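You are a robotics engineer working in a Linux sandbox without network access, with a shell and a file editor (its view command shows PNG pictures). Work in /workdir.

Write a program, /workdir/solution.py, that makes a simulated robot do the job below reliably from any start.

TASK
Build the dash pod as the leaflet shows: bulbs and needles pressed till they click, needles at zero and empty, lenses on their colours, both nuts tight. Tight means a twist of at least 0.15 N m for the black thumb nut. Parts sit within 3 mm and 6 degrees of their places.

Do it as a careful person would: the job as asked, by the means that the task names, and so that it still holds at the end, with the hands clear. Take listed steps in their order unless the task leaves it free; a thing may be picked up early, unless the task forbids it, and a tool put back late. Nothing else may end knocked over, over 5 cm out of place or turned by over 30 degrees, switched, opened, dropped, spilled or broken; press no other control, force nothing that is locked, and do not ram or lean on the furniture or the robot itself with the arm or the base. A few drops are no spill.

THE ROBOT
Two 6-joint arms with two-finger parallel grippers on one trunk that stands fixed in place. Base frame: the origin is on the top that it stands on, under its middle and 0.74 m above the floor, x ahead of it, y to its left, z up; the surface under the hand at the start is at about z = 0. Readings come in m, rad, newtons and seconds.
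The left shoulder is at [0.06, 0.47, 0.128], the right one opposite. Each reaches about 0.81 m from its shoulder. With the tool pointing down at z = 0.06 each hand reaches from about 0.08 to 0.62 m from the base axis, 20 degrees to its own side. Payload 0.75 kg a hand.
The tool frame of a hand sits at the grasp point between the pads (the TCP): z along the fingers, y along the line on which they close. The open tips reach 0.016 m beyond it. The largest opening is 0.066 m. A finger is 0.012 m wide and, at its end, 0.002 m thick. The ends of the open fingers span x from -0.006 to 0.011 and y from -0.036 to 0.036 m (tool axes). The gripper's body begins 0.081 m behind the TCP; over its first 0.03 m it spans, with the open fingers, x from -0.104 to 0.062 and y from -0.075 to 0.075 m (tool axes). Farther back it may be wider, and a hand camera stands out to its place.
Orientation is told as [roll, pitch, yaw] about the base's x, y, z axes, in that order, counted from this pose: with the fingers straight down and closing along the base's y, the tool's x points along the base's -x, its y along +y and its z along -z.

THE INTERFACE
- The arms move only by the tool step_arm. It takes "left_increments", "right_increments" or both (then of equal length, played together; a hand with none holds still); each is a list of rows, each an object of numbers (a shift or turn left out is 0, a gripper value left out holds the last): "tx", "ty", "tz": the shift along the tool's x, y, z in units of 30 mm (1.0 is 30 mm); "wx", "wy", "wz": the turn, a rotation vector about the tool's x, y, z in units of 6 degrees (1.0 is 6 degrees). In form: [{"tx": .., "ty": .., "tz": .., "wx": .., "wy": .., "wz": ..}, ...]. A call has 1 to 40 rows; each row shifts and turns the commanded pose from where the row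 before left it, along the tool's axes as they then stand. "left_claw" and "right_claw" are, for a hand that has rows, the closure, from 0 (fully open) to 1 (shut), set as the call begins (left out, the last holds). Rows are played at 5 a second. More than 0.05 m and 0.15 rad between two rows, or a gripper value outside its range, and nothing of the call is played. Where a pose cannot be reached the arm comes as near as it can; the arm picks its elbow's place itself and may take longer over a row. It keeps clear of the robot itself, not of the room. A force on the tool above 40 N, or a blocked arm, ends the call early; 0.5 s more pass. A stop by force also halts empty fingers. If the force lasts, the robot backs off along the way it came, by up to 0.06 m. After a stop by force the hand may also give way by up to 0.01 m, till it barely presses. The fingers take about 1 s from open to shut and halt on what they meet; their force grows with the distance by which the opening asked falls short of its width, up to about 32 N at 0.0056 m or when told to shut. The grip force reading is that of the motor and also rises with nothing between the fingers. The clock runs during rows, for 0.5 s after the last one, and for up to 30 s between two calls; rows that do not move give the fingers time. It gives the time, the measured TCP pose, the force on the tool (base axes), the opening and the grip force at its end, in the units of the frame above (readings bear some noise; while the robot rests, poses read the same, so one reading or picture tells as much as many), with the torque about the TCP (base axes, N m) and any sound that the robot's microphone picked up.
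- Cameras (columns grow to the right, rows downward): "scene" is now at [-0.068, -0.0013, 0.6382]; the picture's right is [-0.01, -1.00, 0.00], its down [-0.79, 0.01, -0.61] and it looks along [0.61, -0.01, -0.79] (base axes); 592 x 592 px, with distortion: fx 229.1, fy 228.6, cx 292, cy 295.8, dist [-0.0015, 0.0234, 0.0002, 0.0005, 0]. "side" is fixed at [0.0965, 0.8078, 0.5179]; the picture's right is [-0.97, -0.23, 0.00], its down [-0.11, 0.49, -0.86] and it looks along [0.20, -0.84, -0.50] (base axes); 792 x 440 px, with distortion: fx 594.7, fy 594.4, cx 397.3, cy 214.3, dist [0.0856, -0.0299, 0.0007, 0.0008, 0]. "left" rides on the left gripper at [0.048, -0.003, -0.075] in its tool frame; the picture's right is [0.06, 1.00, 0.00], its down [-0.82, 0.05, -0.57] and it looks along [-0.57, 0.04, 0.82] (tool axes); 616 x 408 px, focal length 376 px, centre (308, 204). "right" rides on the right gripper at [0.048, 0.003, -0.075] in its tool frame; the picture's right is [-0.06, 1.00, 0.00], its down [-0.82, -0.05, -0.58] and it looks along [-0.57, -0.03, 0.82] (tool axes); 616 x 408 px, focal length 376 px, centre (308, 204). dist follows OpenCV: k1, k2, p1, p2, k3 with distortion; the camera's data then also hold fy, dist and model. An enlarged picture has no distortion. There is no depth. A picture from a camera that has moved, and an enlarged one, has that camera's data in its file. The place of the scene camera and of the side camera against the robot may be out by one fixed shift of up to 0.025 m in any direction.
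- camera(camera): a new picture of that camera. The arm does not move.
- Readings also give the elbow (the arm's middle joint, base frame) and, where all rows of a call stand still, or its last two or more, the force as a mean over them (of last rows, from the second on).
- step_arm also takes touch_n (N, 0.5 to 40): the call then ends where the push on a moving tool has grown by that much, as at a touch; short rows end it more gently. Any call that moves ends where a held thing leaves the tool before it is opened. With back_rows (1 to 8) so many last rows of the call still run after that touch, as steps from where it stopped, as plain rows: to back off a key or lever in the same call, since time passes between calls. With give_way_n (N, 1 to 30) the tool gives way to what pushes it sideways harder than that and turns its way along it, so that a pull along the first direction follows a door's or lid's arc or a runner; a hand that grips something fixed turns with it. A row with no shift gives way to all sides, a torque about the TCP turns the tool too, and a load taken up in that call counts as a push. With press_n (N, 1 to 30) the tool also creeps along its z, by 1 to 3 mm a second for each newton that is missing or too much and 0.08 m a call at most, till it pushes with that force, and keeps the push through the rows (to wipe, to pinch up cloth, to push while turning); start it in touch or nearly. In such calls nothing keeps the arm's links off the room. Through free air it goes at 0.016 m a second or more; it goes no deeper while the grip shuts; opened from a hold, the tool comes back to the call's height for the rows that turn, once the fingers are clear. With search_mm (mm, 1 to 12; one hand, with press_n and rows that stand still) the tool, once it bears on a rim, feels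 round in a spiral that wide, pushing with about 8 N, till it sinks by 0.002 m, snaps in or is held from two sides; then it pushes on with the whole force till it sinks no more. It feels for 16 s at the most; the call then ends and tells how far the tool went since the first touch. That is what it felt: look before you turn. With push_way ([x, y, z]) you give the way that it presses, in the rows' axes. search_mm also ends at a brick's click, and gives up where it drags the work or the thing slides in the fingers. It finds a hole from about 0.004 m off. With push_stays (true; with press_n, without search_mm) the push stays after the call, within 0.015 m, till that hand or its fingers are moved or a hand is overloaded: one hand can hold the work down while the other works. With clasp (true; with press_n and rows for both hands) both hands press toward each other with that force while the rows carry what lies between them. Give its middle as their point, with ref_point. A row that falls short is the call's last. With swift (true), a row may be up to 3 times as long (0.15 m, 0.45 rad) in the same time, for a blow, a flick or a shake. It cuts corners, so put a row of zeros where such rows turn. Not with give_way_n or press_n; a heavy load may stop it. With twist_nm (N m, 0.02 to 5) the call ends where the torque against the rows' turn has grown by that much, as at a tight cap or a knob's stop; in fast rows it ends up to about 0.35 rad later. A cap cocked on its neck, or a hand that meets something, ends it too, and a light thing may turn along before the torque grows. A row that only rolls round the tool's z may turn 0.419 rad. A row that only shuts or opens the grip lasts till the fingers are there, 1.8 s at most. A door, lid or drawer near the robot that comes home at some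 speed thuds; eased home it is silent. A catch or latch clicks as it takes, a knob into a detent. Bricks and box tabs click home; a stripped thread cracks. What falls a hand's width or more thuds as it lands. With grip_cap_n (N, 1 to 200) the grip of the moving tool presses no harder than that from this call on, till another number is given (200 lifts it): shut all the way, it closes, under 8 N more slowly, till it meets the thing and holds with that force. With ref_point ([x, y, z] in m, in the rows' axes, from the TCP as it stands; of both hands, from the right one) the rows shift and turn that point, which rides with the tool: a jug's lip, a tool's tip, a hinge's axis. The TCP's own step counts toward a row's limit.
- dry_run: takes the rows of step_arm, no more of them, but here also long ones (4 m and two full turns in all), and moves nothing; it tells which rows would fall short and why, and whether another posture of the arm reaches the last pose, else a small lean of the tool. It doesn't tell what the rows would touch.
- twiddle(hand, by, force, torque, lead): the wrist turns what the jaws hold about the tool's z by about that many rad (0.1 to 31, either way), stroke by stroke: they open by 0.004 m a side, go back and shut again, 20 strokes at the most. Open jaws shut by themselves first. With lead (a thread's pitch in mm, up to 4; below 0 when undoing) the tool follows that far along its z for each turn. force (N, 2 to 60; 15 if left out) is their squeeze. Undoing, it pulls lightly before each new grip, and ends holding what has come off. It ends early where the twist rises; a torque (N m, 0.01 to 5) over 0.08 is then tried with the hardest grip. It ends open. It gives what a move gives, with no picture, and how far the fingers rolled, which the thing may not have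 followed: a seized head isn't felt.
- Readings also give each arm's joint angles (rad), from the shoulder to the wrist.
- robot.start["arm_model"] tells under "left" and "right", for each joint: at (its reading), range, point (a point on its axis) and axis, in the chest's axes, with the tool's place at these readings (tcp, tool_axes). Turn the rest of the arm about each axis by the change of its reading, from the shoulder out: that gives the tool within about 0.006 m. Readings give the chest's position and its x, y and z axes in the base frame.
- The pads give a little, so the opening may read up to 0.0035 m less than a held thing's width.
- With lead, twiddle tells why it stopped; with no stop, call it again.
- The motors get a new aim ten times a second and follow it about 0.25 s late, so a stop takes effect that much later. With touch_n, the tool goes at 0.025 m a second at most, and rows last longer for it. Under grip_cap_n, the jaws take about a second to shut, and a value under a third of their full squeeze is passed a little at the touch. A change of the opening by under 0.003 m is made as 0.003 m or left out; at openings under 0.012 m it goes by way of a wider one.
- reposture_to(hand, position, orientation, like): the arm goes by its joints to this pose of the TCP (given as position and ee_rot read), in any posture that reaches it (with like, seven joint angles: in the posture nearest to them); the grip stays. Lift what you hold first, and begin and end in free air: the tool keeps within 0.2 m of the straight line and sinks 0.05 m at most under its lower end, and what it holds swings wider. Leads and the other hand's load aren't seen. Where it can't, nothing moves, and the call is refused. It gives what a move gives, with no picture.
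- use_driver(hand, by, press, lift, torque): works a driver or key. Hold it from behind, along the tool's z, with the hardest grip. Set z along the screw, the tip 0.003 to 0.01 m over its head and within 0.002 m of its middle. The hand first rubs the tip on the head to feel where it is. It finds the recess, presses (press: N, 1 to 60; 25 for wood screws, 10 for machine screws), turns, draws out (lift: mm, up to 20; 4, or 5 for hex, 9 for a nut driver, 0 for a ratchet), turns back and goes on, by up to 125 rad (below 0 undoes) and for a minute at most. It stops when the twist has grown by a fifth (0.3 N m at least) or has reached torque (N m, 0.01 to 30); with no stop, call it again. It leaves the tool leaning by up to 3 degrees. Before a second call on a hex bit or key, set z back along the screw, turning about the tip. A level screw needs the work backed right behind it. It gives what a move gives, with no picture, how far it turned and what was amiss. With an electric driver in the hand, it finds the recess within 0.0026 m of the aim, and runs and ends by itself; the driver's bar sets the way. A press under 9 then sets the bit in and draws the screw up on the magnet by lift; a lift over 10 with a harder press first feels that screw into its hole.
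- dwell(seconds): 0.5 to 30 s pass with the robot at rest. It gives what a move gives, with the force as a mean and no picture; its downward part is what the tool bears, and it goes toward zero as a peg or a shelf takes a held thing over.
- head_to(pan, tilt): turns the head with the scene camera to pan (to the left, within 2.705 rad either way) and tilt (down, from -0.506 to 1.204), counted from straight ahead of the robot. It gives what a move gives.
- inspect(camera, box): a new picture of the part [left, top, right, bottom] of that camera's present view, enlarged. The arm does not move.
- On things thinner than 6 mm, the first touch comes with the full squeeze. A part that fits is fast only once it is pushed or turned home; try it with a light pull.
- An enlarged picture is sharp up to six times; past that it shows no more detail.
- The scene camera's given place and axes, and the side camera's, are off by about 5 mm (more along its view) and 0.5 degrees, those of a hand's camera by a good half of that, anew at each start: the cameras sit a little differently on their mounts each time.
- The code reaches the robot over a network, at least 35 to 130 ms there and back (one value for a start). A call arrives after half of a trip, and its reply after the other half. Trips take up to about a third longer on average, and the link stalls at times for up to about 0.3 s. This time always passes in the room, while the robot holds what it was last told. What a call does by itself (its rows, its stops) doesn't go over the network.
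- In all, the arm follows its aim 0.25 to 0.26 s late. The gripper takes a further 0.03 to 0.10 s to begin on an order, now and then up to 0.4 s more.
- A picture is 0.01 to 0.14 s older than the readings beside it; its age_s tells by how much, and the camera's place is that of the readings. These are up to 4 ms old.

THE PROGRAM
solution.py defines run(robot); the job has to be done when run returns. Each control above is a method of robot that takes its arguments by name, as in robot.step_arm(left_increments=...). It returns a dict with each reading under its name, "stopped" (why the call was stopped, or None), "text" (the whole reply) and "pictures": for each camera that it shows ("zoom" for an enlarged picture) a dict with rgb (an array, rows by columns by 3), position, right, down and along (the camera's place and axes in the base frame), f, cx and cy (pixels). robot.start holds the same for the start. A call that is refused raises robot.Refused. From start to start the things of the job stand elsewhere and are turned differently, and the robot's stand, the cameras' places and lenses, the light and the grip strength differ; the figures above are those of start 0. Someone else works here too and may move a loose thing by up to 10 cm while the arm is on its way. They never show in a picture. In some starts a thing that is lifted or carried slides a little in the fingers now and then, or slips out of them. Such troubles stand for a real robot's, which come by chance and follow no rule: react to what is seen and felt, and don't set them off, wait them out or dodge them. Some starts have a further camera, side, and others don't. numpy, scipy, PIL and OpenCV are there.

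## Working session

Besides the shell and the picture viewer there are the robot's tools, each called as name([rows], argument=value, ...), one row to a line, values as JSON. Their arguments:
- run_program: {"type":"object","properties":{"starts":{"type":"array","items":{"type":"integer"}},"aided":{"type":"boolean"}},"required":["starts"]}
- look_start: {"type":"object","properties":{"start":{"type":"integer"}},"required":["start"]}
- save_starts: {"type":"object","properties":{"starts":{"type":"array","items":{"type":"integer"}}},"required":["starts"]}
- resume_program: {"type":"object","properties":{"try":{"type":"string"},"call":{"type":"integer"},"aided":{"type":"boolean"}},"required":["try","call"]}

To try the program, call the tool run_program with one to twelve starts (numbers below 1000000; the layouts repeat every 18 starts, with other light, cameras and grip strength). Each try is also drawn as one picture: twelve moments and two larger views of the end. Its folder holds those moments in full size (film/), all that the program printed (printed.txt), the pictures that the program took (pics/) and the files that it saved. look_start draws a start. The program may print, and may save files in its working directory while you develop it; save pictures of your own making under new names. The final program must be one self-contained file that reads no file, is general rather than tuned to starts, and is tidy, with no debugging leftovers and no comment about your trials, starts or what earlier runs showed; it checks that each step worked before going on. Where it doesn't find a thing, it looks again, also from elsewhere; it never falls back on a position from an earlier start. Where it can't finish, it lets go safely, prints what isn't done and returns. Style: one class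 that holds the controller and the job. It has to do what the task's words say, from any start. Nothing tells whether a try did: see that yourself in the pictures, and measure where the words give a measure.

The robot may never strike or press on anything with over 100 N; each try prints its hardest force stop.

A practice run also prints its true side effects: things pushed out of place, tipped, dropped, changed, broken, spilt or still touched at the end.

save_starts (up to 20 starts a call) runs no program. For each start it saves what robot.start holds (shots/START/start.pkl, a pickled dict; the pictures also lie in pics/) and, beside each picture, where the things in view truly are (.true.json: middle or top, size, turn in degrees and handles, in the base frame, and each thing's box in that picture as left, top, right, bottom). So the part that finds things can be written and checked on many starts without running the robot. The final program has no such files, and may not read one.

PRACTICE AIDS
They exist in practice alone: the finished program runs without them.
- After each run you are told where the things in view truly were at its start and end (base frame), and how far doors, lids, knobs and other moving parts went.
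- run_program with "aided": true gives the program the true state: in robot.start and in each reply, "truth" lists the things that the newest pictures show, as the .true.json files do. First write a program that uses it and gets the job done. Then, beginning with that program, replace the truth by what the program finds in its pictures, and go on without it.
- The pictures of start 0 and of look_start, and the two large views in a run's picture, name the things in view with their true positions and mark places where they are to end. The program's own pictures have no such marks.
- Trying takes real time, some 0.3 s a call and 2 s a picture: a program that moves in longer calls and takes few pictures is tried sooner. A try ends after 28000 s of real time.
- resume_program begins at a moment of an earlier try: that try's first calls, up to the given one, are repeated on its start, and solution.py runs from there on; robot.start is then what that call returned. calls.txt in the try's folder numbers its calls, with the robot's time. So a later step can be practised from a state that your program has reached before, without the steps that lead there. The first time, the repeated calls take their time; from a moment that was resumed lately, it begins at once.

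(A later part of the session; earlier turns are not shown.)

```bash
cd /workdir/runs/003_start0; ls . pics film; cat calls.txt; head -c 7000 printed.txt
```

```text
.:
calls.txt
film
film.png
pics
printed.txt
solution.py

film:
00_0s.png
01_0s.png
02_5s.png
03_5s.png
04_5s.png
05_5s.png
06_6s.png
07_6s.png
08_6s.png
09_6s.png
10_7s.png
11_7s.png

pics:
000_left.json
000_left.png
000_right.json
000_right.png
000_scene.json
000_scene.png
000_side.json
000_side.png
005_scene.json
005_scene.png
006_zoom.json
006_zoom.png
007_zoom.json
007_zoom.png
008_zoom.json
008_zoom.png
009_zoom.json
009_zoom.png
010_zoom.json
010_zoom.png
011_zoom.json
011_zoom.png
012_zoom.json
012_zoom.png
013_zoom.json
013_zoom.png
014_zoom.json
014_zoom.png
015_left.json
015_left.png
016_right.json
016_right.png
1 2.2 s step_arm
2 4.2 s step_arm
3 5.5 s head_to
4 5.6 s camera
5 5.7 s inspect
6 5.8 s inspect
7 6.0 s inspect
8 6.1 s inspect
9 6.2 s inspect
10 6.3 s inspect
11 6.5 s inspect
12 6.6 s inspect
13 6.7 s inspect
14 6.8 s camera
15 7.0 s camera
['Refused', 'start']
[{'name': 'green lamp lens', 'centre': [0.337, 0.254, 0.027], 'size': [0.021, 0.021, 0.031], 'yaw': -94.0, 'tilt': 0, 'foot_top_z': [0.012, 0.043]}, {'name': 'blue lamp lens', 'centre': [0.315, 0.15, 0.027], 'size': [0.021, 0.021, 0.031], 'yaw': -90.0, 'tilt': 0, 'foot_top_z': [0.012, 0.043]}, {'name': 'red lamp lens', 'centre': [0.383, 0.328, 0.027], 'size': [0.021, 0.021, 0.031], 'yaw': 93.0, 'tilt': 0, 'foot_top_z': [0.012, 0.043]}, {'name': 'orange lamp lens', 'centre': [0.315, 0.202, 0.027], 'size': [0.021, 0.021, 0.031], 'yaw': -90.0, 'tilt': 0, 'foot_top_z': [0.012, 0.043]}, {'name': 'speedometer', 'centre': [0.41, 0.183, 0.027], 'size': [0.066, 0.06, 0.03], 'yaw': -90.0, 'tilt': 0, 'foot_top_z': [0.012, 0.042]}, {'name':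 'fuel gauge', 'centre': [0.457, 0.352, 0.023], 'size': [0.046, 0.04, 0.03], 'yaw': -56.0, 'tilt': 26, 'foot_top_z': [-0.004, 0.049]}, {'name': 'dash pod cover', 'centre': [0.411, -0.248, 0.034], 'size': [0.211, 0.11, 0.044], 'yaw': -90.0, 'tilt': 0, 'foot_top_z': [0.012, 0.056]}, {'name': 'dash bulb', 'centre': [0.275, 0.292, 0.018], 'size': [0.012, 0.012, 0.024], 'yaw': 176.0, 'tilt': 90, 'foot_top_z': [0.012, 0.024]}, {'name': 'dash bulb', 'centre': [0.196, 0.265, 0.012], 'size': [0.012, 0.012, 0.024], 'yaw': 180.0, 'tilt': 180, 'foot_top_z': [0.0, 0.024]}, {'name': 'dash bulb', 'centre': [0.25, 0.215, 0.025], 'size': [0.012, 0.012, 0.024], 'yaw': -90.0, 'tilt': 0, 'foot_top_z': [0.013, 0.037]}, {'name': 'dash bulb', 'centre': [0.223, 0.147, 0.018], 'size': [0.012, 0.012, 0.024], 'yaw': 2.0, 'tilt': 90, 'foot_top_z': [0.012, 0.024]}, {'name': 'dash bulb', 'centre': [0.216, 0.093, 0.018], 'size': [0.012, 0.012, 0.024], 'yaw': 51.0, 'tilt': 90, 'foot_top_z': [0.012, 0.024]}, {'name': 'long needle', 'centre': [0.236, -0.131, 0.017], 'size': [0.025, 0.025, 0.01], 'yaw': 52.0, 'tilt': 0, 'foot_top_z': [0.012, 0.022]}, {'name': 'short needle', 'centre': [0.255, -0.231, 0.017], 'size': [0.022, 0.013, 0.01], 'yaw': -90.0, 'tilt': 0, 'foot_top_z': [0.012, 0.022]}, {'name': 'black thumb nut', 'centre': [0.25, -0.285, 0.019], 'size': [0.024, 0.024, 0.014], 'yaw': -90.0, 'tilt': 0, 'foot_top_z': [0.012, 0.026]}, {'name': 'black thumb nut', 'centre': [0.301, -0.282, 0.019], 'size': [0.024, 0.024, 0.014], 'yaw': 83.0, 'tilt': 0, 'foot_top_z': [0.012, 0.026]}]
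time: 2.2
left_position: [0.2513, 0.4003, 0.2498]
left_ee_rot: [-0.005, -0.004, 0.002]
left_ft_force: [4.9, -1.2, 2.4]
left_ft_torque: [0.01, -0.27, -0.01]
left_width: 0.0661
left_grip_force: 0.1
left_joint angles: [0.346, -0.515, 0.0, 1.981, 0.003, 1.67, 0.346]
left_elbow: [-0.0299, 0.502, 0.419]
right_position: [0.3214, -0.1438, 0.224]
right_ee_rot: [-0.012, 0.01, 0.004]
right_ft_force: [1.5, 1.5, 0.5]
right_ft_torque: [-0.11, 0.02, -0.04]
right_width: 0.0661
right_grip_force: 0.0
right_joint angles: [0.895, 0.213, 0.0, 1.307, 0.002, 1.639, 0.89]
right_elbow: [0.1359, -0.375, 0.409]
left joints allow a turn about the tool's z of: [3.316, -2.618]
chest position: [0.0001, -0.0001, 0.1282]
chest axes: [[1.0, 0.0, 0.0], [0.0, 1.0, 0.0], [0.0, 0.0, 1.0]]
head pan, tilt: [-0.014, 0.916]
['stopped', 'text', 'time', 'left_position', 'left_ee_rot', 'left_ft_force', 'left_ft_torque', 'left_width', 'left_grip_force', 'left_joint angles', 'left_elbow', 'right_position', 'right_ee_rot', 'right_ft_force', 'right_ft_torque', 'right_width', 'right_grip_force', 'right_joint angles', 'right_elbow', "left joints allow a turn about the tool's z of", 'chest position', 'chest axes', 'head pan, tilt', 'truth', 'pictures'] []
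time: 4.2
left_position: [0.2502, 0.4015, 0.249]
left_ee_rot: [-0.007, 0.0, 0.001]
left_ft_force: [3.1, -2.2, 1.3]
left_ft_torque: [0.03, -0.13, 0.0]
left_width: 0.0661
left_grip_force: 0.0
left_joint angles: [0.339, -0.518, 0.0, 1.986, 0.007, 1.67, 0.34]
left_elbow: [-0.0307, 0.5021, 0.418]
right_position: [0.2521, -0.398, 0.2482]
right_ee_rot: [0.005, -0.003, 0.002]
right_ft_force: [4.9, 1.9, 2.6]
right_ft_torque: [0.0, -0.24, -0.02]
right_width: 0.0661
right_grip_force: 0.1
right_joint angles: [0.354, -0.51, 0.0, 1.984, 0.005, 1.663, 0.353]
right_elbow: [-0.029, -0.5029, 0.419]
right joints allow a turn about the tool's z of: [2.618, -3.316]
chest position: [0.0001, -0.0001, 0.1282]
chest axes: [[1.0, 0.0, 0.0], [0.0, 1.0, 0.0], [0.0, 0.0, 1.0]]
head pan, tilt: [-0.014, 0.916]
['stopped', 'text', 'time', 'left_position', 'left_ee_rot', 'left_ft_force', 'left_ft_torque', 'left_width', 'left_grip_force', 'left_joint angles', 'left_elbow', 'right_position', 'right_ee_rot', 'right_ft_force', 'right_ft_torque', 'right_width', 'right_grip_force', 'right_joint angles', 'right_elbow', "right joints allow a turn about the tool's z of", 'chest position', 'chest axes', 'head pan, tilt', 'truth', 'pictures'] []
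time: 5.5
left_position: [0.2502, 0.4015, 0.249]
left_ee_rot: [-0.007, 0.0, 0.001]
left_ft_force: [3.1, -1.9, 1.2]
left_ft_torque: [0.02, -0.16, 0.02]
left_width: 0.0661
left_grip_force: 0.0
left_joint angles: [0.339, -0.518, 0.0, 1.986, 0.007, 1.67, 0.34]
left_elbow: [-0.0307, 0.5021, 0.418]
right_position: [0.2514, -0.3986, 0.2487]
right_ee_rot: [0.009, -0.003, 0.001]
right_ft_force: [4.9, 2.5, 3.4]
right_ft_torque: [-0.05, -0.21, -0.03]
right_width: 0.0661
right_grip_force: 0.0
right_joint angles: [0.351, -0.513, 0.0, 1.984, 0.007, 1.663, 0.349]
right_elbow: [-0.03, -0.503, 0.4191]
chest position: [0.0001, -0.0001, 0.1282]
chest axes: [[1.0, 0.0, 0.0], [0.0, 1.0, 0.0], [0.0, 0.0, 1.0]]
head pan, tilt: [0.002, 0.801] []
taken dict_keys(['stopped', 'text', 'taken', 'truth', 'pictures'])
3.94 times; it has an f, cx and cy of its own (592, 592, 3) {'position': array([-5.960e-02,  1.000e-04,  6.492e-01]), 'right': array([ 0.0012, -1.    ,  0.    ]), 'down': array([-0.7187, -0.0009, -0.6953]), 'along': array([ 0.6953,  0.0009, -0.7187]), 'f': 902.2, 'cx': 362.8, 'cy': 397.7, 'age_s': 0.136}
8.44 times; it has an f, cx and cy of its own (592, 592, 3) {'position': array([-5.960e-02,  1.000e-04,  6.492e-01]), 'right': array([ 0.0012, -1.    ,  0.    ]), 'down': array([-0.7187, -0.0009, -0.6953]), 'along': array([ 0.6953,  0.0009, -0.7187]), 'f': 1932.7, 'cx': 692.5, 'cy': 810.0, 'age_s': 0.123}
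8.44 times; it has an f, cx and cy of its own (592, 592, 3) {'position': array([-5.960e-02,  1.000e-04,  6.492e-01]), 'right': array([ 0.0012, -1.    ,  0.    ]), 'down': array([-0.7187, -0.0009, -0.6953]), 'along': array([ 0.6953,  0.0009, -0.7187]), 'f': 1932.7, 'cx': 186.1, 'cy': 810.0, 'age_s': 0.119}
8.44 times; it has an f, cx and cy of its own (592, 592, 3) {'position': array([-5.960e-02,  1.000e-04,  6.492e-01]), 'right': array([ 0.0012, -1.    ,  0.    ]), 'down': array([-0.7187, -0.0009, -0.6953]), 'along': array([ 0.6953,  0.0009, -0.7187]), 'f': 1932.7, 'cx': 692.5, 'cy': 387.4, 'age_s': 0.139}
8.44 times; it has an f, cx and cy of its own (592, 592, 3) {'position': array([-5.960e-02,  1.000e-04,  6.492e-01]), 'right': array([ 0.0012, -1.    ,  0.    ]), 'down': array([-0.7187, -0.0009
```

View /workdir/runs/003_start0/pics/006_zoom.png

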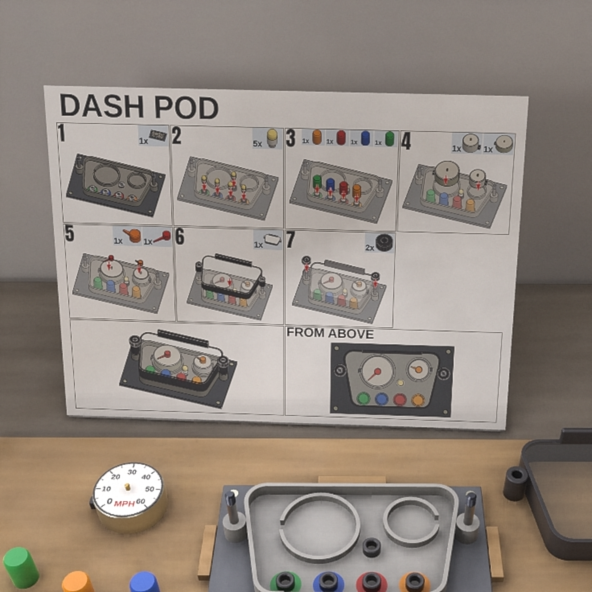

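```bash
cd /workdir; mkdir -p tmp; cat > mont.py <<'EOF'
import sys,cv2,numpy as np
def mont(files,out,cols=2,scale=1.0,label=True):
    ims=[cv2.imread(f) if isinstance(f,str) else f for f in files]
    ims=[cv2.resize(i,None,fx=scale,fy=scale,interpolation=cv2.INTER_AREA if scale<1 else cv2.INTER_CUBIC) for i in ims]
    h=max(i.shape[0] for i in ims); w=max(i.shape[1] for i in ims)
    rows=(len(ims)+cols-1)//cols
    M=np.zeros((rows*h,cols*w,3),np.uint8)
    for k,i in enumerate(ims):
        if label and isinstance(files[k],str): cv2.putText(i,files[k].split('/')[-1][:-4],(3,14),0,0.45,(0,255,255),1)
        M[k//cols*h:k//cols*h+i.shape[0],k%cols*w:k%cols*w+i.shape[1]]=i
    cv2.imwrite(out,M)
if __name__=='__main__':
    mont(sys.argv[4:],sys.argv[1],int(sys.argv[2]),float(sys.argv[3]))
EOF
python3 mont.py tmp/a.png 2 1 runs/003_start0/pics/0{07,08,09,10}_zoom.png; python3 mont.py tmp/b.png 2 1 runs/003_start0/pics/0{11,12,13,14}_zoom.png
```

```text
(no output)
```

View /workdir/tmp/a.png

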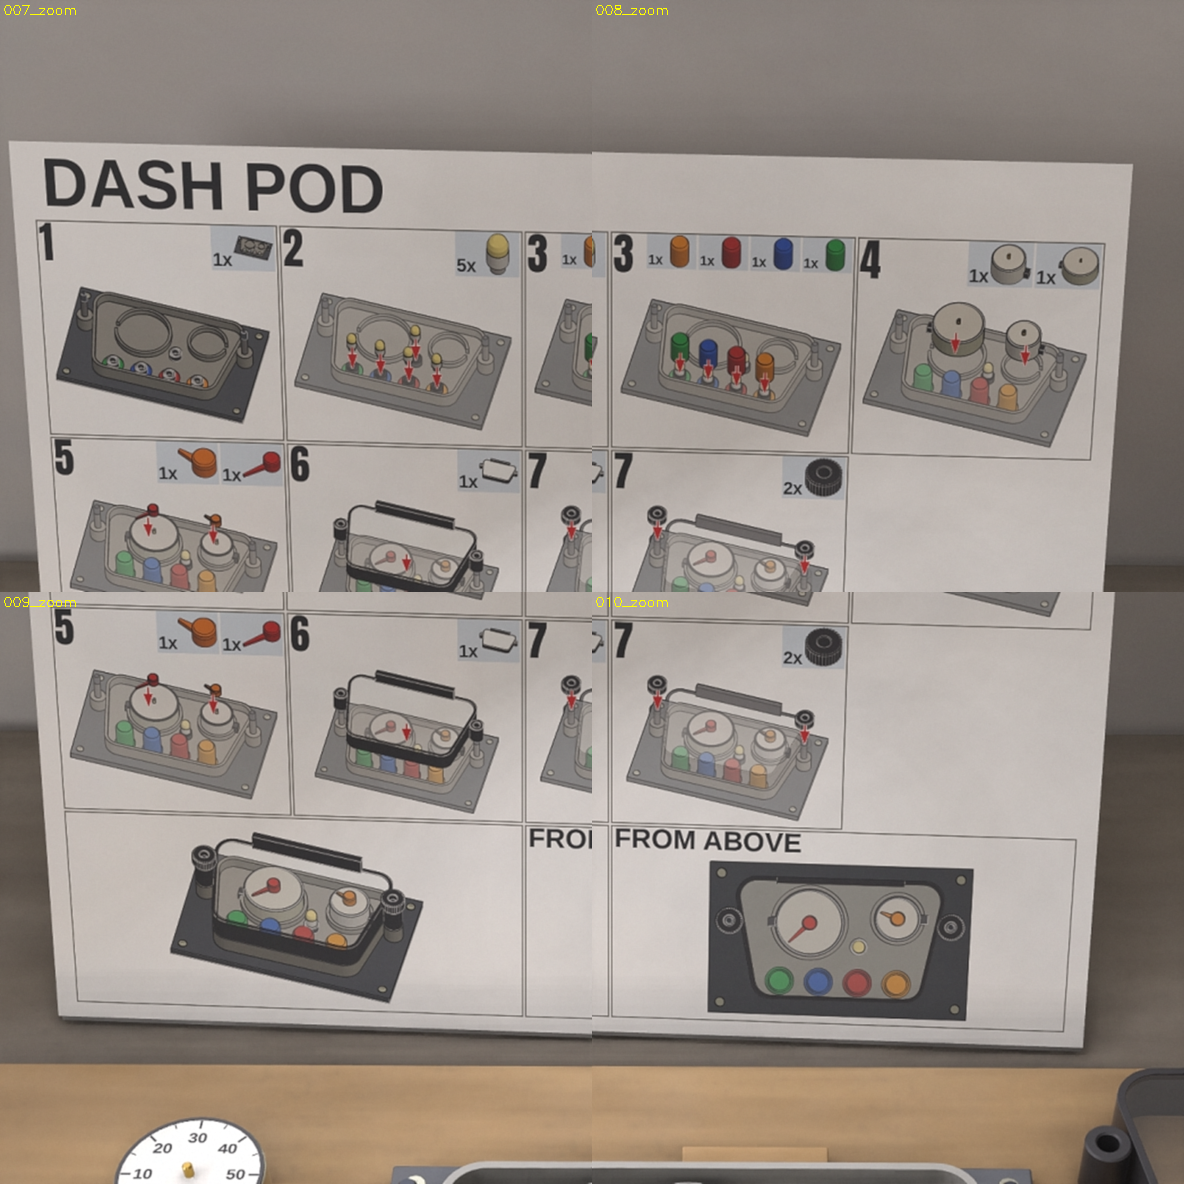

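View /workdir/tmp/b.png

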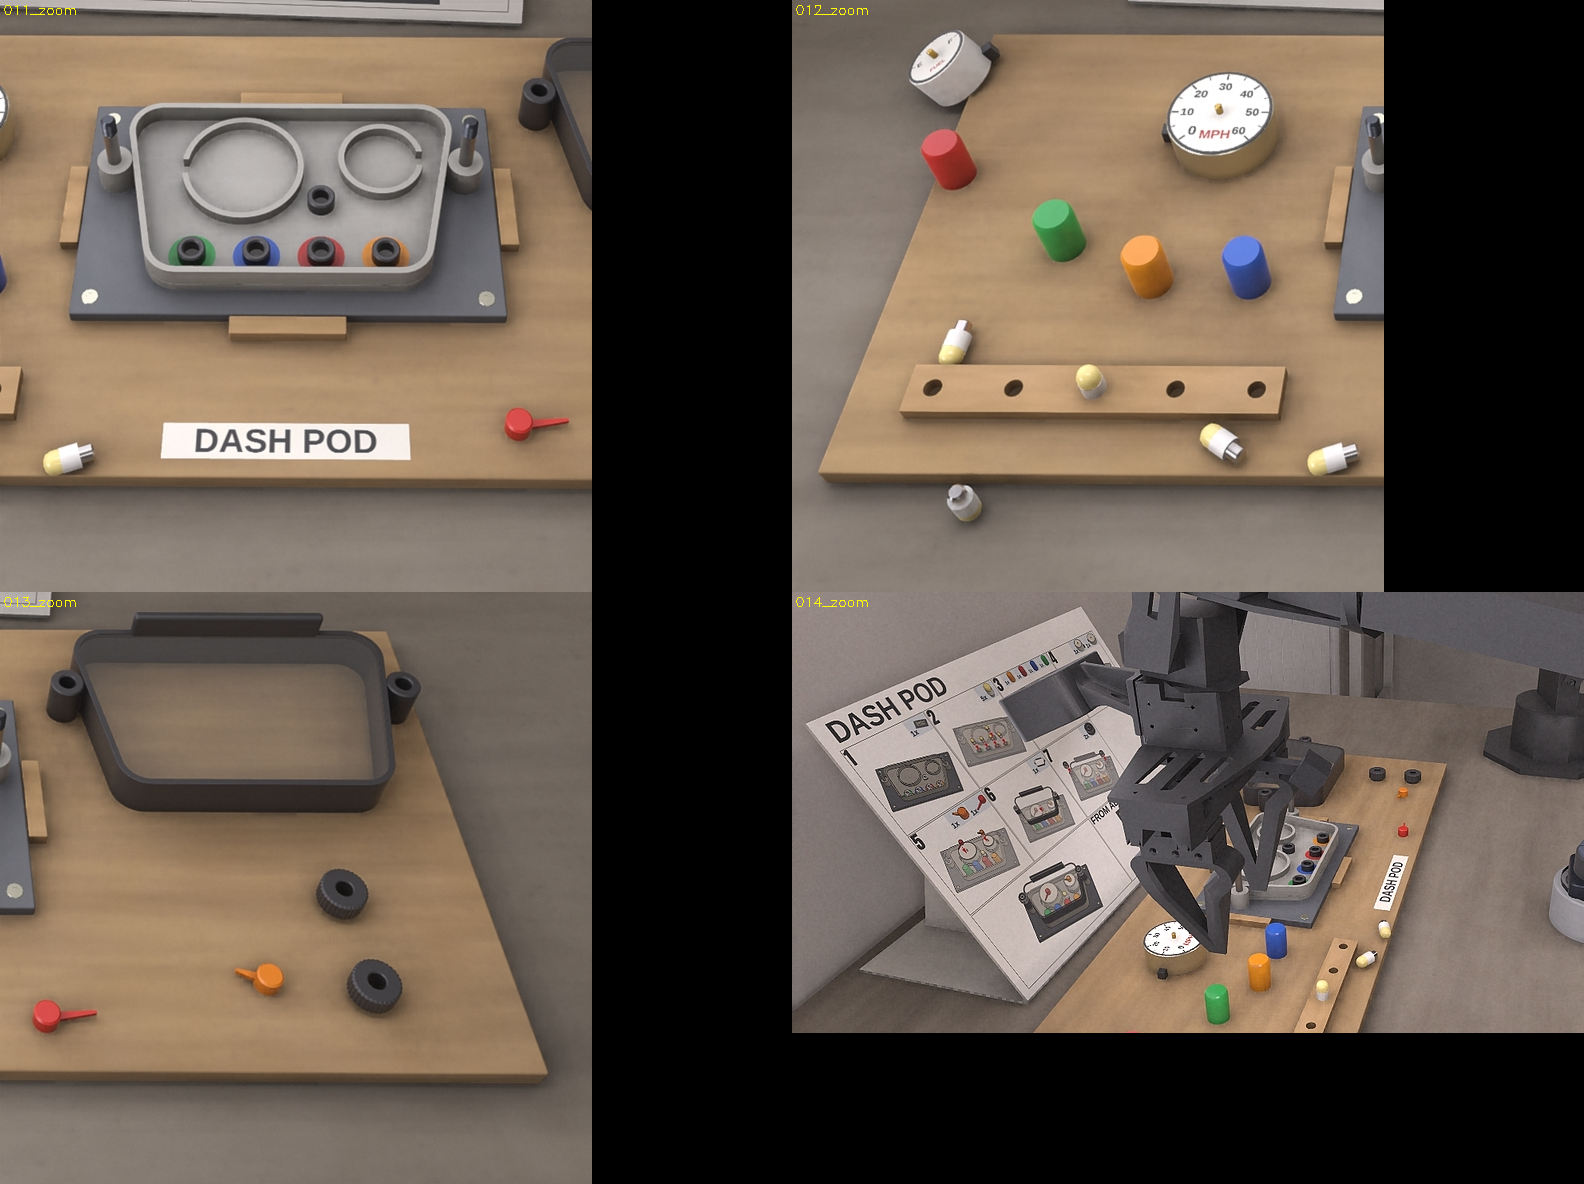

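```bash
cd /workdir; python3 -c "
import cv2,pickle,numpy as np
from mont import mont
ims=[];ims2=[]
for s in range(18):
    d=pickle.load(open(f'shots/{s}/start.pkl','rb'))
    P=d['pictures']
    print(s,list(P),[ (P[c]['rgb'].shape[:2],P[c]['f']) for c in P],np.round(P['scene']['position'],3),d['head pan, tilt'],d['left_position'],d['right_position'],d['chest position'])
    c=P['scene']; X=np.array([0.35,0,0.012])-c['position']; u=c['cx']+c['f']*X@c['right']/(X@c['along']); v=c['cy']+c['f']*X@c['down']/(X@c['along'])
    u=int(u);v=int(v)
    ims.append(c['rgb'][max(0,v-110):v+90,u-150:u+150,::-1].copy())
    ims2.append(P['left']['rgb'][:,:,::-1].copy())
mont(ims,'tmp/a.png',5,1.2); mont(ims2,'tmp/b.png',5,0.55)
"
```

```text
0 ['scene', 'right', 'left', 'side'] [((592, 592), 229.1), ((408, 616), 375.8), ((408, 616), 375.8), ((440, 792), 594.7)] [-0.068 -0.001  0.638] [-0.014, 0.916] [0.2721, 0.0948, 0.2775] [0.3216, -0.144, 0.224] [0.0001, -0.0001, 0.1282]
1 ['scene', 'right', 'left', 'side'] [((592, 592), 267.9), ((408, 616), 375.8), ((408, 616), 375.8), ((440, 792), 569.3)] [-0.08  -0.007  0.627] [-0.084, 1.049] [0.3456, 0.0692, 0.2462] [0.3902, -0.2856, 0.2246] [0.0001, -0.0, 0.128]
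2 ['scene', 'right', 'left', 'side'] [((592, 592), 293.0), ((408, 616), 375.8), ((408, 616), 375.8), ((440, 792), 594.7)] [-0.068 -0.008  0.639] [-0.087, 0.908] [0.3318, 0.1174, 0.2245] [0.3022, -0.1817, 0.2728] [-0.0, 0.0, 0.1279]
3 ['scene', 'right', 'left', 'side'] [((592, 592), 230.3), ((408, 616), 375.8), ((408, 616), 375.8), ((440, 792), 551.4)] [-0.076  0.018  0.632] [0.215, 0.986] [0.3606, 0.2969, 0.2747] [0.2878, -0.0229, 0.223] [0.0002, -0.0, 0.1281]
4 ['scene', 'right', 'left', 'side'] [((592, 592), 248.0), ((408, 616), 375.8), ((408, 616), 375.8), ((440, 792), 565.0)] [-0.082  0.01   0.624] [0.124, 1.077] [0.2975, 0.1903, 0.2584] [0.3402, -0.0917, 0.2236] [-0.0, 0.0, 0.1281]
5 ['scene', 'right', 'left', 'side'] [((592, 592), 234.6), ((408, 616), 375.8), ((408, 616), 375.8), ((440, 792), 594.7)] [-0.081  0.009  0.625] [0.119, 1.066] [0.2997, 0.1879, 0.2973] [0.3354, -0.1073, 0.2241] [0.0, 0.0001, 0.128]
6 ['scene', 'right', 'left', 'side'] [((592, 592), 230.2), ((408, 616), 375.8), ((408, 616), 375.8), ((440, 792), 594.7)] [-0.08   0.01   0.627] [0.12, 1.049] [0.3079, 0.1727, 0.2768] [0.3398, -0.0925, 0.2238] [0.0001, -0.0002, 0.1281]
7 ['scene', 'right', 'left', 'side'] [((592, 592), 242.5), ((408, 616), 375.8), ((408, 616), 375.8), ((440, 792), 594.7)] [-0.063 -0.002  0.644] [-0.021, 0.855] [0.3155, 0.1584, 0.2555] [0.3242, -0.1385, 0.2242] [-0.0, 0.0001, 0.1281]
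8 ['scene', 'right', 'left', 'side'] [((592, 592), 229.2), ((408, 616), 375.8), ((408, 616), 375.8), ((440, 792), 578.8)] [-0.058  0.005  0.651] [0.047, 0.782] [0.3538, 0.2214, 0.2243] [0.345, -0.0726, 0.2229] [0.0001, -0.0001, 0.1279]
9 ['scene', 'right', 'left', 'side'] [((592, 592), 244.4), ((408, 616), 375.8), ((408, 616), 375.8), ((440, 792), 525.6)] [-0.081 -0.003  0.626] [-0.042, 1.065] [0.3353, 0.1075, 0.2237] [0.3669, -0.1963, 0.2248] [0.0002, 0.0, 0.1279]
10 ['scene', 'right', 'left', 'side'] [((592, 592), 273.6), ((408, 616), 375.8), ((408, 616), 375.8), ((440, 792), 594.7)] [-0.079 -0.002  0.627] [-0.026, 1.049] [0.3269, 0.1309, 0.2242] [0.3289, -0.129, 0.263] [-0.0, 0.0, 0.1282]
11 ['scene', 'right', 'left', 'side'] [((592, 592), 269.0), ((408, 616), 375.8), ((408, 616), 375.8), ((440, 792), 594.7)] [-0.072  0.02   0.636] [0.223, 0.941] [0.3225, 0.2659, 0.2635] [0.3492, -0.0496, 0.2227] [-0.0001, 0.0, 0.1278]
12 ['scene', 'right', 'left', 'side'] [((592, 592), 229.0), ((408, 616), 375.8), ((408, 616), 375.8), ((440, 792), 594.7)] [-0.065  0.007  0.642] [0.068, 0.871] [0.3237, 0.1411, 0.2676] [0.3251, -0.137, 0.2244] [-0.0, -0.0001, 0.128]
13 ['scene', 'right', 'left', 'side'] [((592, 592), 282.6), ((408, 616), 375.8), ((408, 616), 375.8), ((440, 792), 594.7)] [-0.078 -0.013  0.628] [-0.157, 1.028] [0.3441, 0.0778, 0.2236] [0.2694, -0.2292, 0.3287] [-0.0, 0.0, 0.128]
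14 ['scene', 'right', 'left', 'side'] [((592, 592), 237.0), ((408, 616), 375.8), ((408, 616), 375.8), ((440, 792), 544.1)] [-0.08   0.008  0.626] [0.098, 1.054] [0.3327, 0.1171, 0.2452] [0.3087, -0.1707, 0.2723] [0.0001, 0.0, 0.1279]
15 ['scene', 'right', 'left', 'side'] [((592, 592), 228.6), ((408, 616), 375.8), ((408, 616), 375.8), ((440, 792), 594.7)] [-0.088  0.011  0.62 ] [0.15, 1.138] [0.381, 0.2688, 0.2251] [0.35, -0.0477, 0.2231] [0.0, 0.0, 0.1281]
16 ['scene', 'right', 'left', 'side'] [((592, 592), 275.7), ((408, 616), 375.8), ((408, 616), 375.8), ((440, 792), 594.7)] [-0.084 -0.008  0.623] [-0.108, 1.093] [0.3438, 0.0745, 0.2234] [0.3203, -0.269, 0.2862] [0.0001, 0.0001, 0.128]
17 ['scene', 'right', 'left', 'side'] [((592, 592), 283.8), ((408, 616), 375.8), ((408, 616), 375.8), ((440, 792), 576.4)] [-0.075  0.002  0.631] [0.024, 1.0] [0.322, 0.1427, 0.2239] [0.3264, -0.1331, 0.2236] [-0.0002, 0.0, 0.128]
```

View /workdir/tmp/a.png

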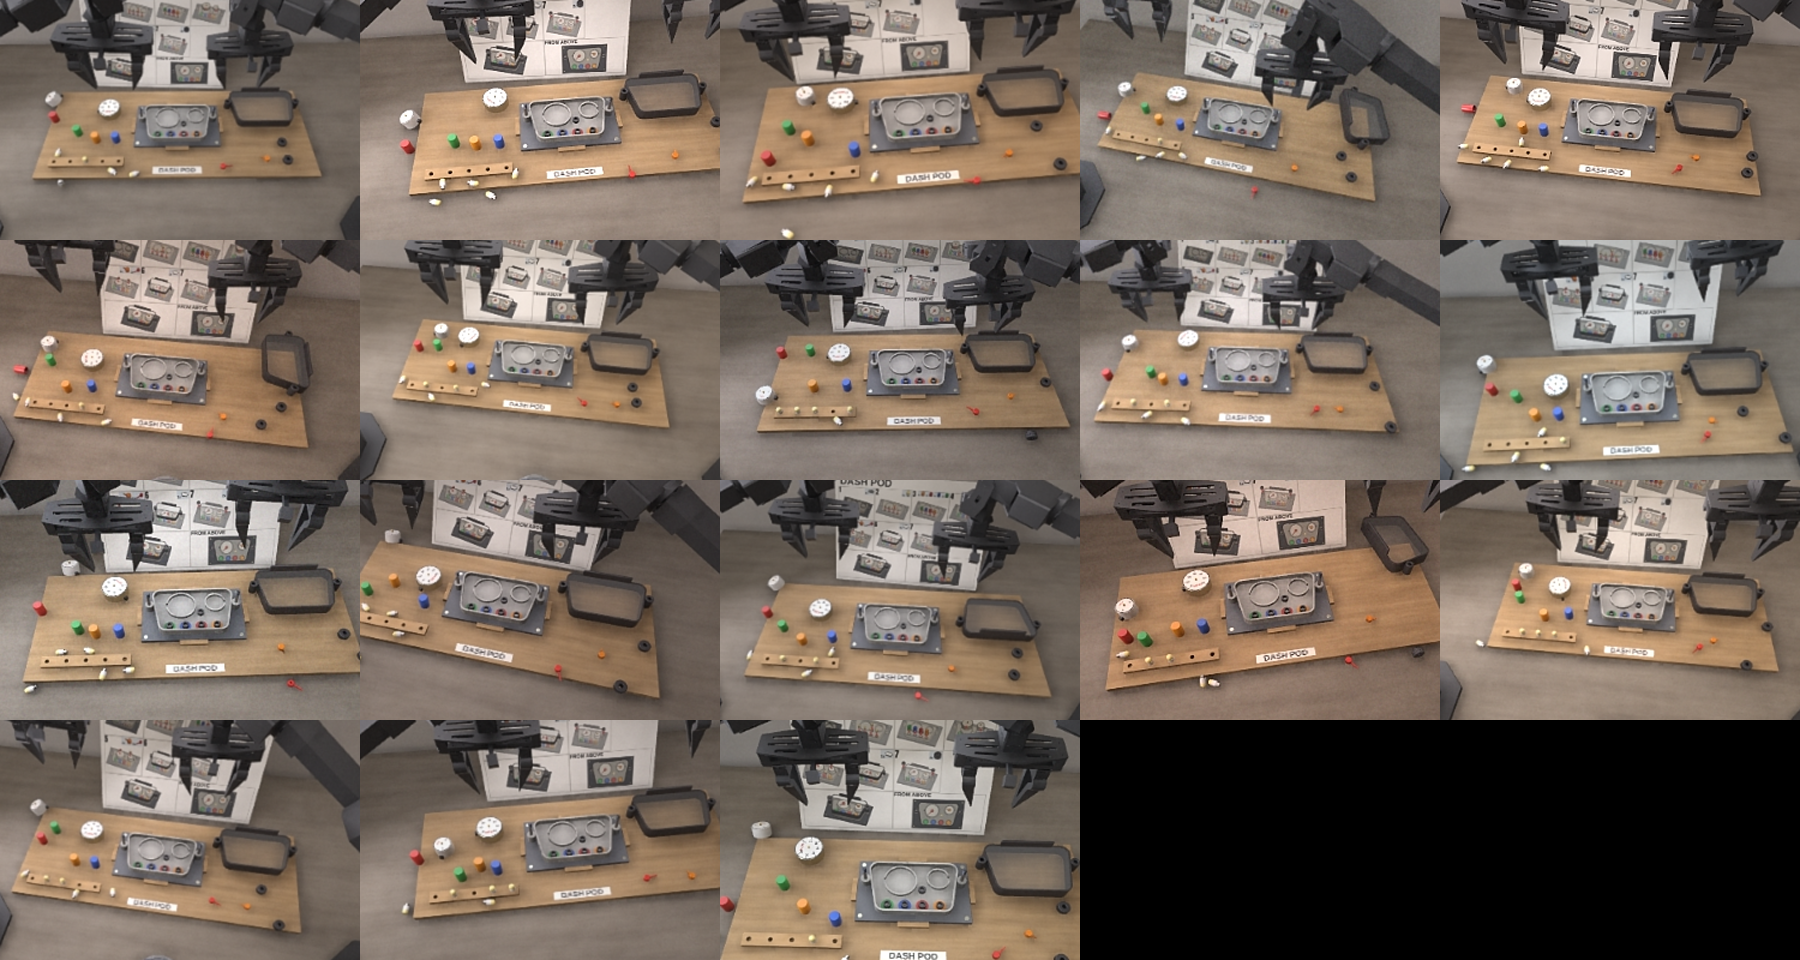

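View /workdir/tmp/b.png

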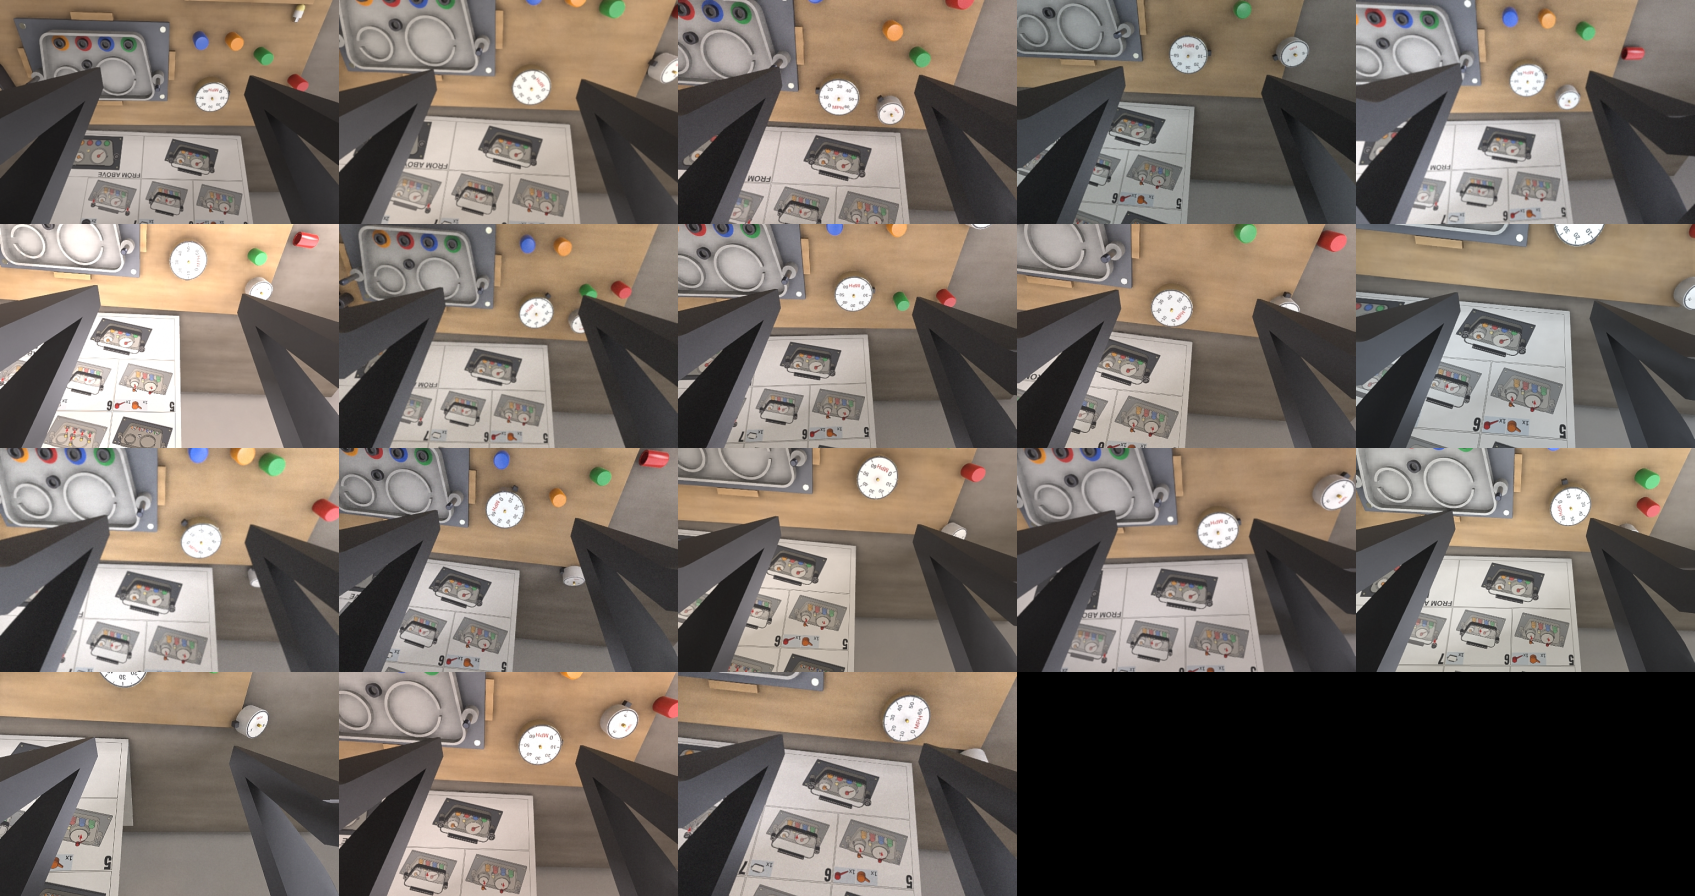

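```bash
cd /workdir; cat > devbase.py <<'EOF'
import numpy as np, pickle, time, os
from scipy.spatial.transform import Rotation as Rot
R0=np.diag([-1.,1,-1])
def RZ(a): return Rot.from_euler('z',a,degrees=True).as_matrix()
def RY(a): return Rot.from_euler('y',a,degrees=True).as_matrix()
def RX(a): return Rot.from_euler('x',a,degrees=True).as_matrix()
def ori(yaw=0,pitch=0,roll=0): return RZ(yaw)@RY(pitch)@RX(roll)@R0
CAMP=np.array([0.048,0,-0.075])
class Dev:
    def __init__(s,robot):
        s.rb=robot; s.r=robot.start; s.log=[]; s.cmd={h:s.pose(h) for h in ('left','right')}; s.t0=time.time()
    def pose(s,h):
        return np.array(s.r[h+'_position']), Rot.from_euler('xyz',s.r[h+'_ee_rot']).as_matrix()@R0
    def rows(s,p,R,p1,R1,step=0.04,turn=0.13):
        rv=Rot.from_matrix(R.T@R1).as_rotvec()
        n=int(max(1,np.ceil(np.linalg.norm(p1-p)/step),np.ceil(np.linalg.norm(rv)/turn)))
        out=[]
        for i in range(n):
            Ri=R@Rot.from_rotvec(rv*i/n).as_matrix()
            t=Ri.T@(p1-p)/n/0.03; w=rv/n/np.radians(6)
            out.append(dict(tx=t[0],ty=t[1],tz=t[2],wx=w[0],wy=w[1],wz=w[2]))
        return out
    def move(s,h,p1,R1,hold=2,frm='cmd',step=0.04,claw=None,**kw):
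        p,R=s.cmd[h] if frm=='cmd' else s.pose(h)
        rows=s.rows(p,R,np.array(p1,float),R1,step)+[{'tx':0}]*hold
        if claw is not None: kw[h+'_claw']=claw
        s.r=s.rb.step_arm(**{h+'_increments':rows},**kw)
        s.cmd[h]=(np.array(p1,float),R1)
        p,R=s.pose(h)
        print('%s t=%.1f real=%.1f err'%(h,s.r['time'],time.time()-s.t0),np.round((p-p1)*1e3,1),np.round(np.degrees(Rot.from_matrix(R@R1.T).as_rotvec()),2),'F',s.r[h+'_ft_force'],'w',s.r[h+'_width'],s.r[h+'_grip_force'],s.r['stopped'] or '')
        return s.r
    def pic(s,cam,tag='',box=None):
        r=s.rb.camera(camera=cam) if box is None else s.rb.inspect(camera=cam,box=[float(b) for b in box])
        P=r['pictures'][cam if box is None else 'zoom']
        s.log.append(dict(tag=tag,cam=cam,box=box,r={k:v for k,v in s.r.items() if k not in('pictures','text')},pic=P,truth=r.get('truth')))
        return P
    def save(s): pickle.dump(s.log,open('log.pkl','wb'))
def proj(P,X):
    d=np.array(X)-P['position']; z=d@P['along']
    return np.array([P['cx']+P['f']*(d@P['right'])/z,P['cy']+P['f']*(d@P['down'])/z])
EOF
cat > exp.py <<'EOF'
def run(robot):
    print(os.getcwd(), os.cpu_count())
    d=Dev(robot)
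    d.move('right',[0.25,-0.40,0.25],R0)
    d.move('left',[0.30,0.05,0.2],R0)
    d.move('left',[0.30,0.05,0.2],R0,hold=5)
    for i in range(4): d.move('left',[0.30+0.001*(i+1),0.05,0.2],R0)
    for i in range(4): d.move('left',[0.304-0.001*(i+1),0.05,0.2],R0)
    for i in range(4): d.move('left',[0.30,0.05+0.001*(i+1),0.2],R0)
    for i in range(4): d.move('left',[0.30,0.054-0.001*(i+1),0.2],R0)
    for i in range(4): d.move('left',[0.30,0.05,0.2+0.001*(i+1)],R0)
    for i in range(4): d.move('left',[0.30,0.05,0.204-0.001*(i+1)],R0)
    C=np.array([0.36,0.0,0.03])
    for yaw,pitch,dist in [(0,0,.3),(0,18,.28),(0,-20,.28),(-45,0,.28),(-90,0,.28),(-135,0,.28),(45,0,.28),(0,-35,0.28),(-90,-30,0.28)]:
        R=ori(yaw,pitch)
        dirv=R@np.array([-np.sin(np.radians(20)),0,np.cos(np.radians(20))])
        p=C-dirv*dist-R@CAMP
        d.move('left',p,R,hold=4)
        P=d.pic('left','full')
        d.pic('left','pod',[158,0,458,200])
    d.save()
EOF
cat devbase.py exp.py > solution.py
```

```text
(no output)
```

run_program(starts=[0])

```text
start 0: the program ran to its end; ended at 64 s after 54 calls; force stops 0; side effects: none; picture: runs/004_start0/film.png
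truly, at the start (base frame, m): green lamp lens middle [0.337, 0.254, 0.027], turned -94.0 degrees; blue lamp lens middle [0.315, 0.15, 0.027], turned -90.0 degrees; red lamp lens middle [0.383, 0.328, 0.027], turned 93.0 degrees; orange lamp lens middle [0.315, 0.202, 0.027], turned -90.0 degrees; speedometer middle [0.41, 0.183, 0.027], turned -90.0 degrees; fuel gauge middle [0.457, 0.352, 0.023], turned -56.0 degrees; dash pod cover middle [0.411, -0.248, 0.034], turned -90.0 degrees; dash bulb middle [0.275, 0.292, 0.018], turned 176.0 degrees; dash bulb middle [0.196, 0.265, 0.012], turned 180.0 degrees; dash bulb middle [0.25, 0.215, 0.025], turned -90.0 degrees; dash bulb middle [0.223, 0.147, 0.018], turned 2.0 degrees; dash bulb middle [0.216, 0.093, 0.018], turned 51.0 degrees; long needle middle [0.236, -0.131, 0.017], turned 52.0 degrees; short needle middle [0.255, -0.231, 0.017], turned -90.0 degrees; black thumb nut middle [0.25, -0.285, 0.019], turned -90.0 degrees; black thumb nut middle [0.301, -0.282, 0.019], turned 83.0 degrees
truly, at the end (base frame, m): green lamp lens middle [0.337, 0.254, 0.027], turned -94.0 degrees; blue lamp lens middle [0.315, 0.15, 0.027], turned -90.0 degrees; red lamp lens middle [0.383, 0.328, 0.027], turned 93.0 degrees; orange lamp lens middle [0.315, 0.202, 0.027], turned -90.0 degrees; speedometer middle [0.41, 0.183, 0.027], turned -90.0 degrees; fuel gauge middle [0.457, 0.352, 0.023], turned -56.0 degrees; dash pod cover middle [0.411, -0.248, 0.034], turned -90.0 degrees; dash bulb middle [0.275, 0.292, 0.018], turned 176.0 degrees; dash bulb middle [0.196, 0.265, 0.012], turned 180.0 degrees; dash bulb middle [0.25, 0.215, 0.025], turned -90.0 degrees; dash bulb middle [0.223, 0.147, 0.018], turned 2.0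 degrees; dash bulb middle [0.216, 0.093, 0.018], turned 51.0 degrees; long needle middle [0.236, -0.131, 0.017], turned 52.0 degrees; short needle middle [0.255, -0.231, 0.017], turned -90.0 degrees; black thumb nut middle [0.25, -0.285, 0.019], turned -90.0 degrees; black thumb nut middle [0.301, -0.282, 0.019], turned 83.0 degrees
 [-0.11 -0.23 -0.  ] F [-1.2, 0.7, -0.1] w 0.0661 0.1 
left t=16.9 real=7.3 err [ 1.3 -0.   1. ] [-0.11 -0.23 -0.  ] F [2.8, -4.3, 3.1] w 0.0661 0.0 
left t=18.2 real=7.7 err [ 1.  -0.  -0.9] [0.23 0.   0.  ] F [4.2, -7.3, 4.0] w 0.0661 0.0 
left t=19.4 real=8.4 err [ 0.3 -0.4 -3.1] [ 0.52  0.11 -0.  ] F [5.2, -8.9, 3.8] w 0.0661 0.1 
left t=20.6 real=8.9 err [ 0.  -1.2 -5.2] [ 0.69  0.17 -0.  ] F [5.8, -11.2, 3.9] w 0.0661 0.0 
left t=21.9 real=9.3 err [ 0.  -0.2 -5.2] [ 0.69  0.17 -0.  ] F [2.7, -4.7, 1.4] w 0.0661 0.1 
left t=23.1 real=9.8 err [ 0.   0.8 -5.2] [ 0.69  0.17 -0.  ] F [-0.4, 1.0, -2.1] w 0.0661 0.1 
left t=24.3 real=10.3 err [ 0.5  0.9 -2.3] [0.29 0.   0.  ] F [-2.7, 5.9, -4.9] w 0.0661 0.2 
left t=25.5 real=11.0 err [ 1.1  1.1 -0.1] [ 0.   -0.11  0.  ] F [-5.0, 8.9, -4.7] w 0.0661 0.0 
left t=26.8 real=11.4 err [ 1.1  1.1 -1. ] [ 0.   -0.11  0.  ] F [-4.4, 9.1, -5.0] w 0.0661 0.1 
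left t=28.0 real=11.9 err [ 0.7  1.2 -1.2] [ 0.11 -0.11  0.  ] F [-5.2, 8.9, -5.5] w 0.0661 0.0 
left t=29.2 real=12.3 err [ 0.6  1.  -1. ] [ 0.   -0.11  0.  ] F [-4.5, 7.4, -3.8] w 0.0661 0.0 
left t=30.4 real=12.8 err [ 0.4  1.3 -1.5] [ 0.11 -0.11  0.  ] F [-4.5, 8.5, -5.1] w 0.0661 0.1 
left t=31.7 real=13.5 err [0.3 1.2 0. ] [ 0.11 -0.11  0.  ] F [-4.6, 8.6, -4.9] w 0.0661 0.1 
left t=32.9 real=14.0 err [0.3 1.2 1. ] [ 0.11 -0.11  0.  ] F [-1.4, 0.7, 0.1] w 0.0661 0.1 
left t=34.1 real=14.5 err [0.3 1.1 2. ] [ 0.   -0.11  0.  ] F [-0.6, 1.5, 0.6] w 0.0661 0.0 
left t=35.4 real=14.9 err [0.7 0.6 3. ] [-0.11 -0.17 -0.  ] F [0.5, -1.6, 3.3] w 0.0661 0.0 
left t=36.5 real=15.4 err [-0.5  8.4 -6.2] [ 0.23 -0.   -0.11] F [-4.1, 8.8, -3.2] w 0.0661 0.1 
left t=37.5 real=17.0 err [-66.2   8.5   7.3] [ -0.13 -17.31  -0.1 ] F [1.7, -2.8, 2.1] w 0.0661 0.1 
left t=40.5 real=18.7 err [-52.1   6.9 -36.9] [  0.81 -17.08  -0.44] F [0.3, -9.9, -0.5] w 0.0661 0.1 
left t=43.5 real=20.6 err [-62.6  10.5  -8.7] [  0.02 -17.39   0.16] F [-3.2, 8.0, -5.4] w 0.0661 0.0 
left t=46.6 real=22.8 err [-65.4   9.1   2.5] [ -0.1  -17.42   0.12] F [-3.2, 8.4, -4.0] w 0.0661 0.0 
left t=49.6 real=25.0 err [-68.2   9.3  12.8] [ -0.06 -17.32   0.17] F [-5.7, 11.0, -5.9] w 0.0661 0.1 
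left t=56.3 real=28.7 err [-62.9  10.2  -6.3] [ -0.04 -17.23  -0.25] F [-4.3, 13.8, -4.9] w 0.0661 0.1 
left t=59.6 real=31.2 err [-39.8   7.9 -44.7] [  1.04 -17.5   -0.17] F [-2.0, -11.0, -1.1] w 0.0661 0.0 
left t=63.9 real=33.8 err [-52.   11.1   3.3] [ -0.18 -17.11  -0.13] F [-3.9, 4.3, -2.7] w 0.0661 0.1
```

```bash
cd /workdir; ls runs/004_start0; head -20 runs/004_start0/printed.txt
```

```text
calls.txt
film
film.png
log.pkl
pics
printed.txt
solution.py
/workdir/runs/004_start0 2
right t=2.4 real=1.0 err [ 0.6  1.1 -1.5] [ 0.4  -0.23  0.12] F [5.4, 2.3, 3.0] w 0.0661 0.0 
left t=4.0 real=1.7 err [-1.5 -0.6  2.7] [-0.29 -0.34 -0.12] F [0.9, -2.2, 3.3] w 0.0661 0.0 
left t=5.9 real=2.4 err [-1.5 -0.6  2.4] [-0.29 -0.34 -0.12] F [0.9, -3.0, 3.5] w 0.0661 0.1 
left t=7.1 real=3.2 err [-2.  -0.3  2.4] [-0.29 -0.34 -0.12] F [-0.2, 0.0, 3.1] w 0.0661 0.0 
left t=8.3 real=3.6 err [-2.2  0.   2.7] [-0.29 -0.34 -0.12] F [-2.1, 3.9, -0.7] w 0.0661 0.1 
left t=9.6 real=4.1 err [-1.7  0.7  2. ] [-0.23 -0.34 -0.  ] F [-4.3, 7.2, -2.5] w 0.0661 0.1 
left t=10.8 real=4.7 err [-2.6  0.8  1. ] [-0.11 -0.23 -0.  ] F [-5.9, 11.0, -5.1] w 0.0661 0.1 
left t=12.0 real=5.1 err [-1.6  0.8  1. ] [-0.11 -0.23 -0.  ] F [-6.3, 10.3, -4.5] w 0.0661 0.0 
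left t=13.3 real=5.8 err [-0.6  0.8  1. ] [-0.11 -0.23 -0.  ] F [-4.0, 6.7, -3.0] w 0.0661 0.1 
left t=14.5 real=6.3 err [0.3 1.  1. ] [-0.11 -0.23 -0.  ] F [-3.6, 7.5, -3.8] w 0.0661 0.1 
left t=15.7 real=6.8 err [1.3 1.  1. ] [-0.11 -0.23 -0.  ] F [-1.2, 0.7, -0.1] w 0.0661 0.1 
left t=16.9 real=7.3 err [ 1.3 -0.   1. ] [-0.11 -0.23 -0.  ] F [2.8, -4.3, 3.1] w 0.0661 0.0 
left t=18.2 real=7.7 err [ 1.  -0.  -0.9] [0.23 0.   0.  ] F [4.2, -7.3, 4.0] w 0.0661 0.0 
left t=19.4 real=8.4 err [ 0.3 -0.4 -3.1] [ 0.52  0.11 -0.  ] F [5.2, -8.9, 3.8] w 0.0661 0.1 
left t=20.6 real=8.9 err [ 0.  -1.2 -5.2] [ 0.69  0.17 -0.  ] F [5.8, -11.2, 3.9] w 0.0661 0.0 
left t=21.9 real=9.3 err [ 0.  -0.2 -5.2] [ 0.69  0.17 -0.  ] F [2.7, -4.7, 1.4] w 0.0661 0.1 
left t=23.1 real=9.8 err [ 0.   0.8 -5.2] [ 0.69  0.17 -0.  ] F [-0.4, 1.0, -2.1] w 0.0661 0.1 
left t=24.3 real=10.3 err [ 0.5  0.9 -2.3] [0.29 0.   0.  ] F [-2.7, 5.9, -4.9] w 0.0661 0.2 
left t=25.5 real=11.0 err [ 1.1  1.1 -0.1] [ 0.   -0.11  0.  ] F [-5.0, 8.9, -4.7] w 0.0661 0.0 
```

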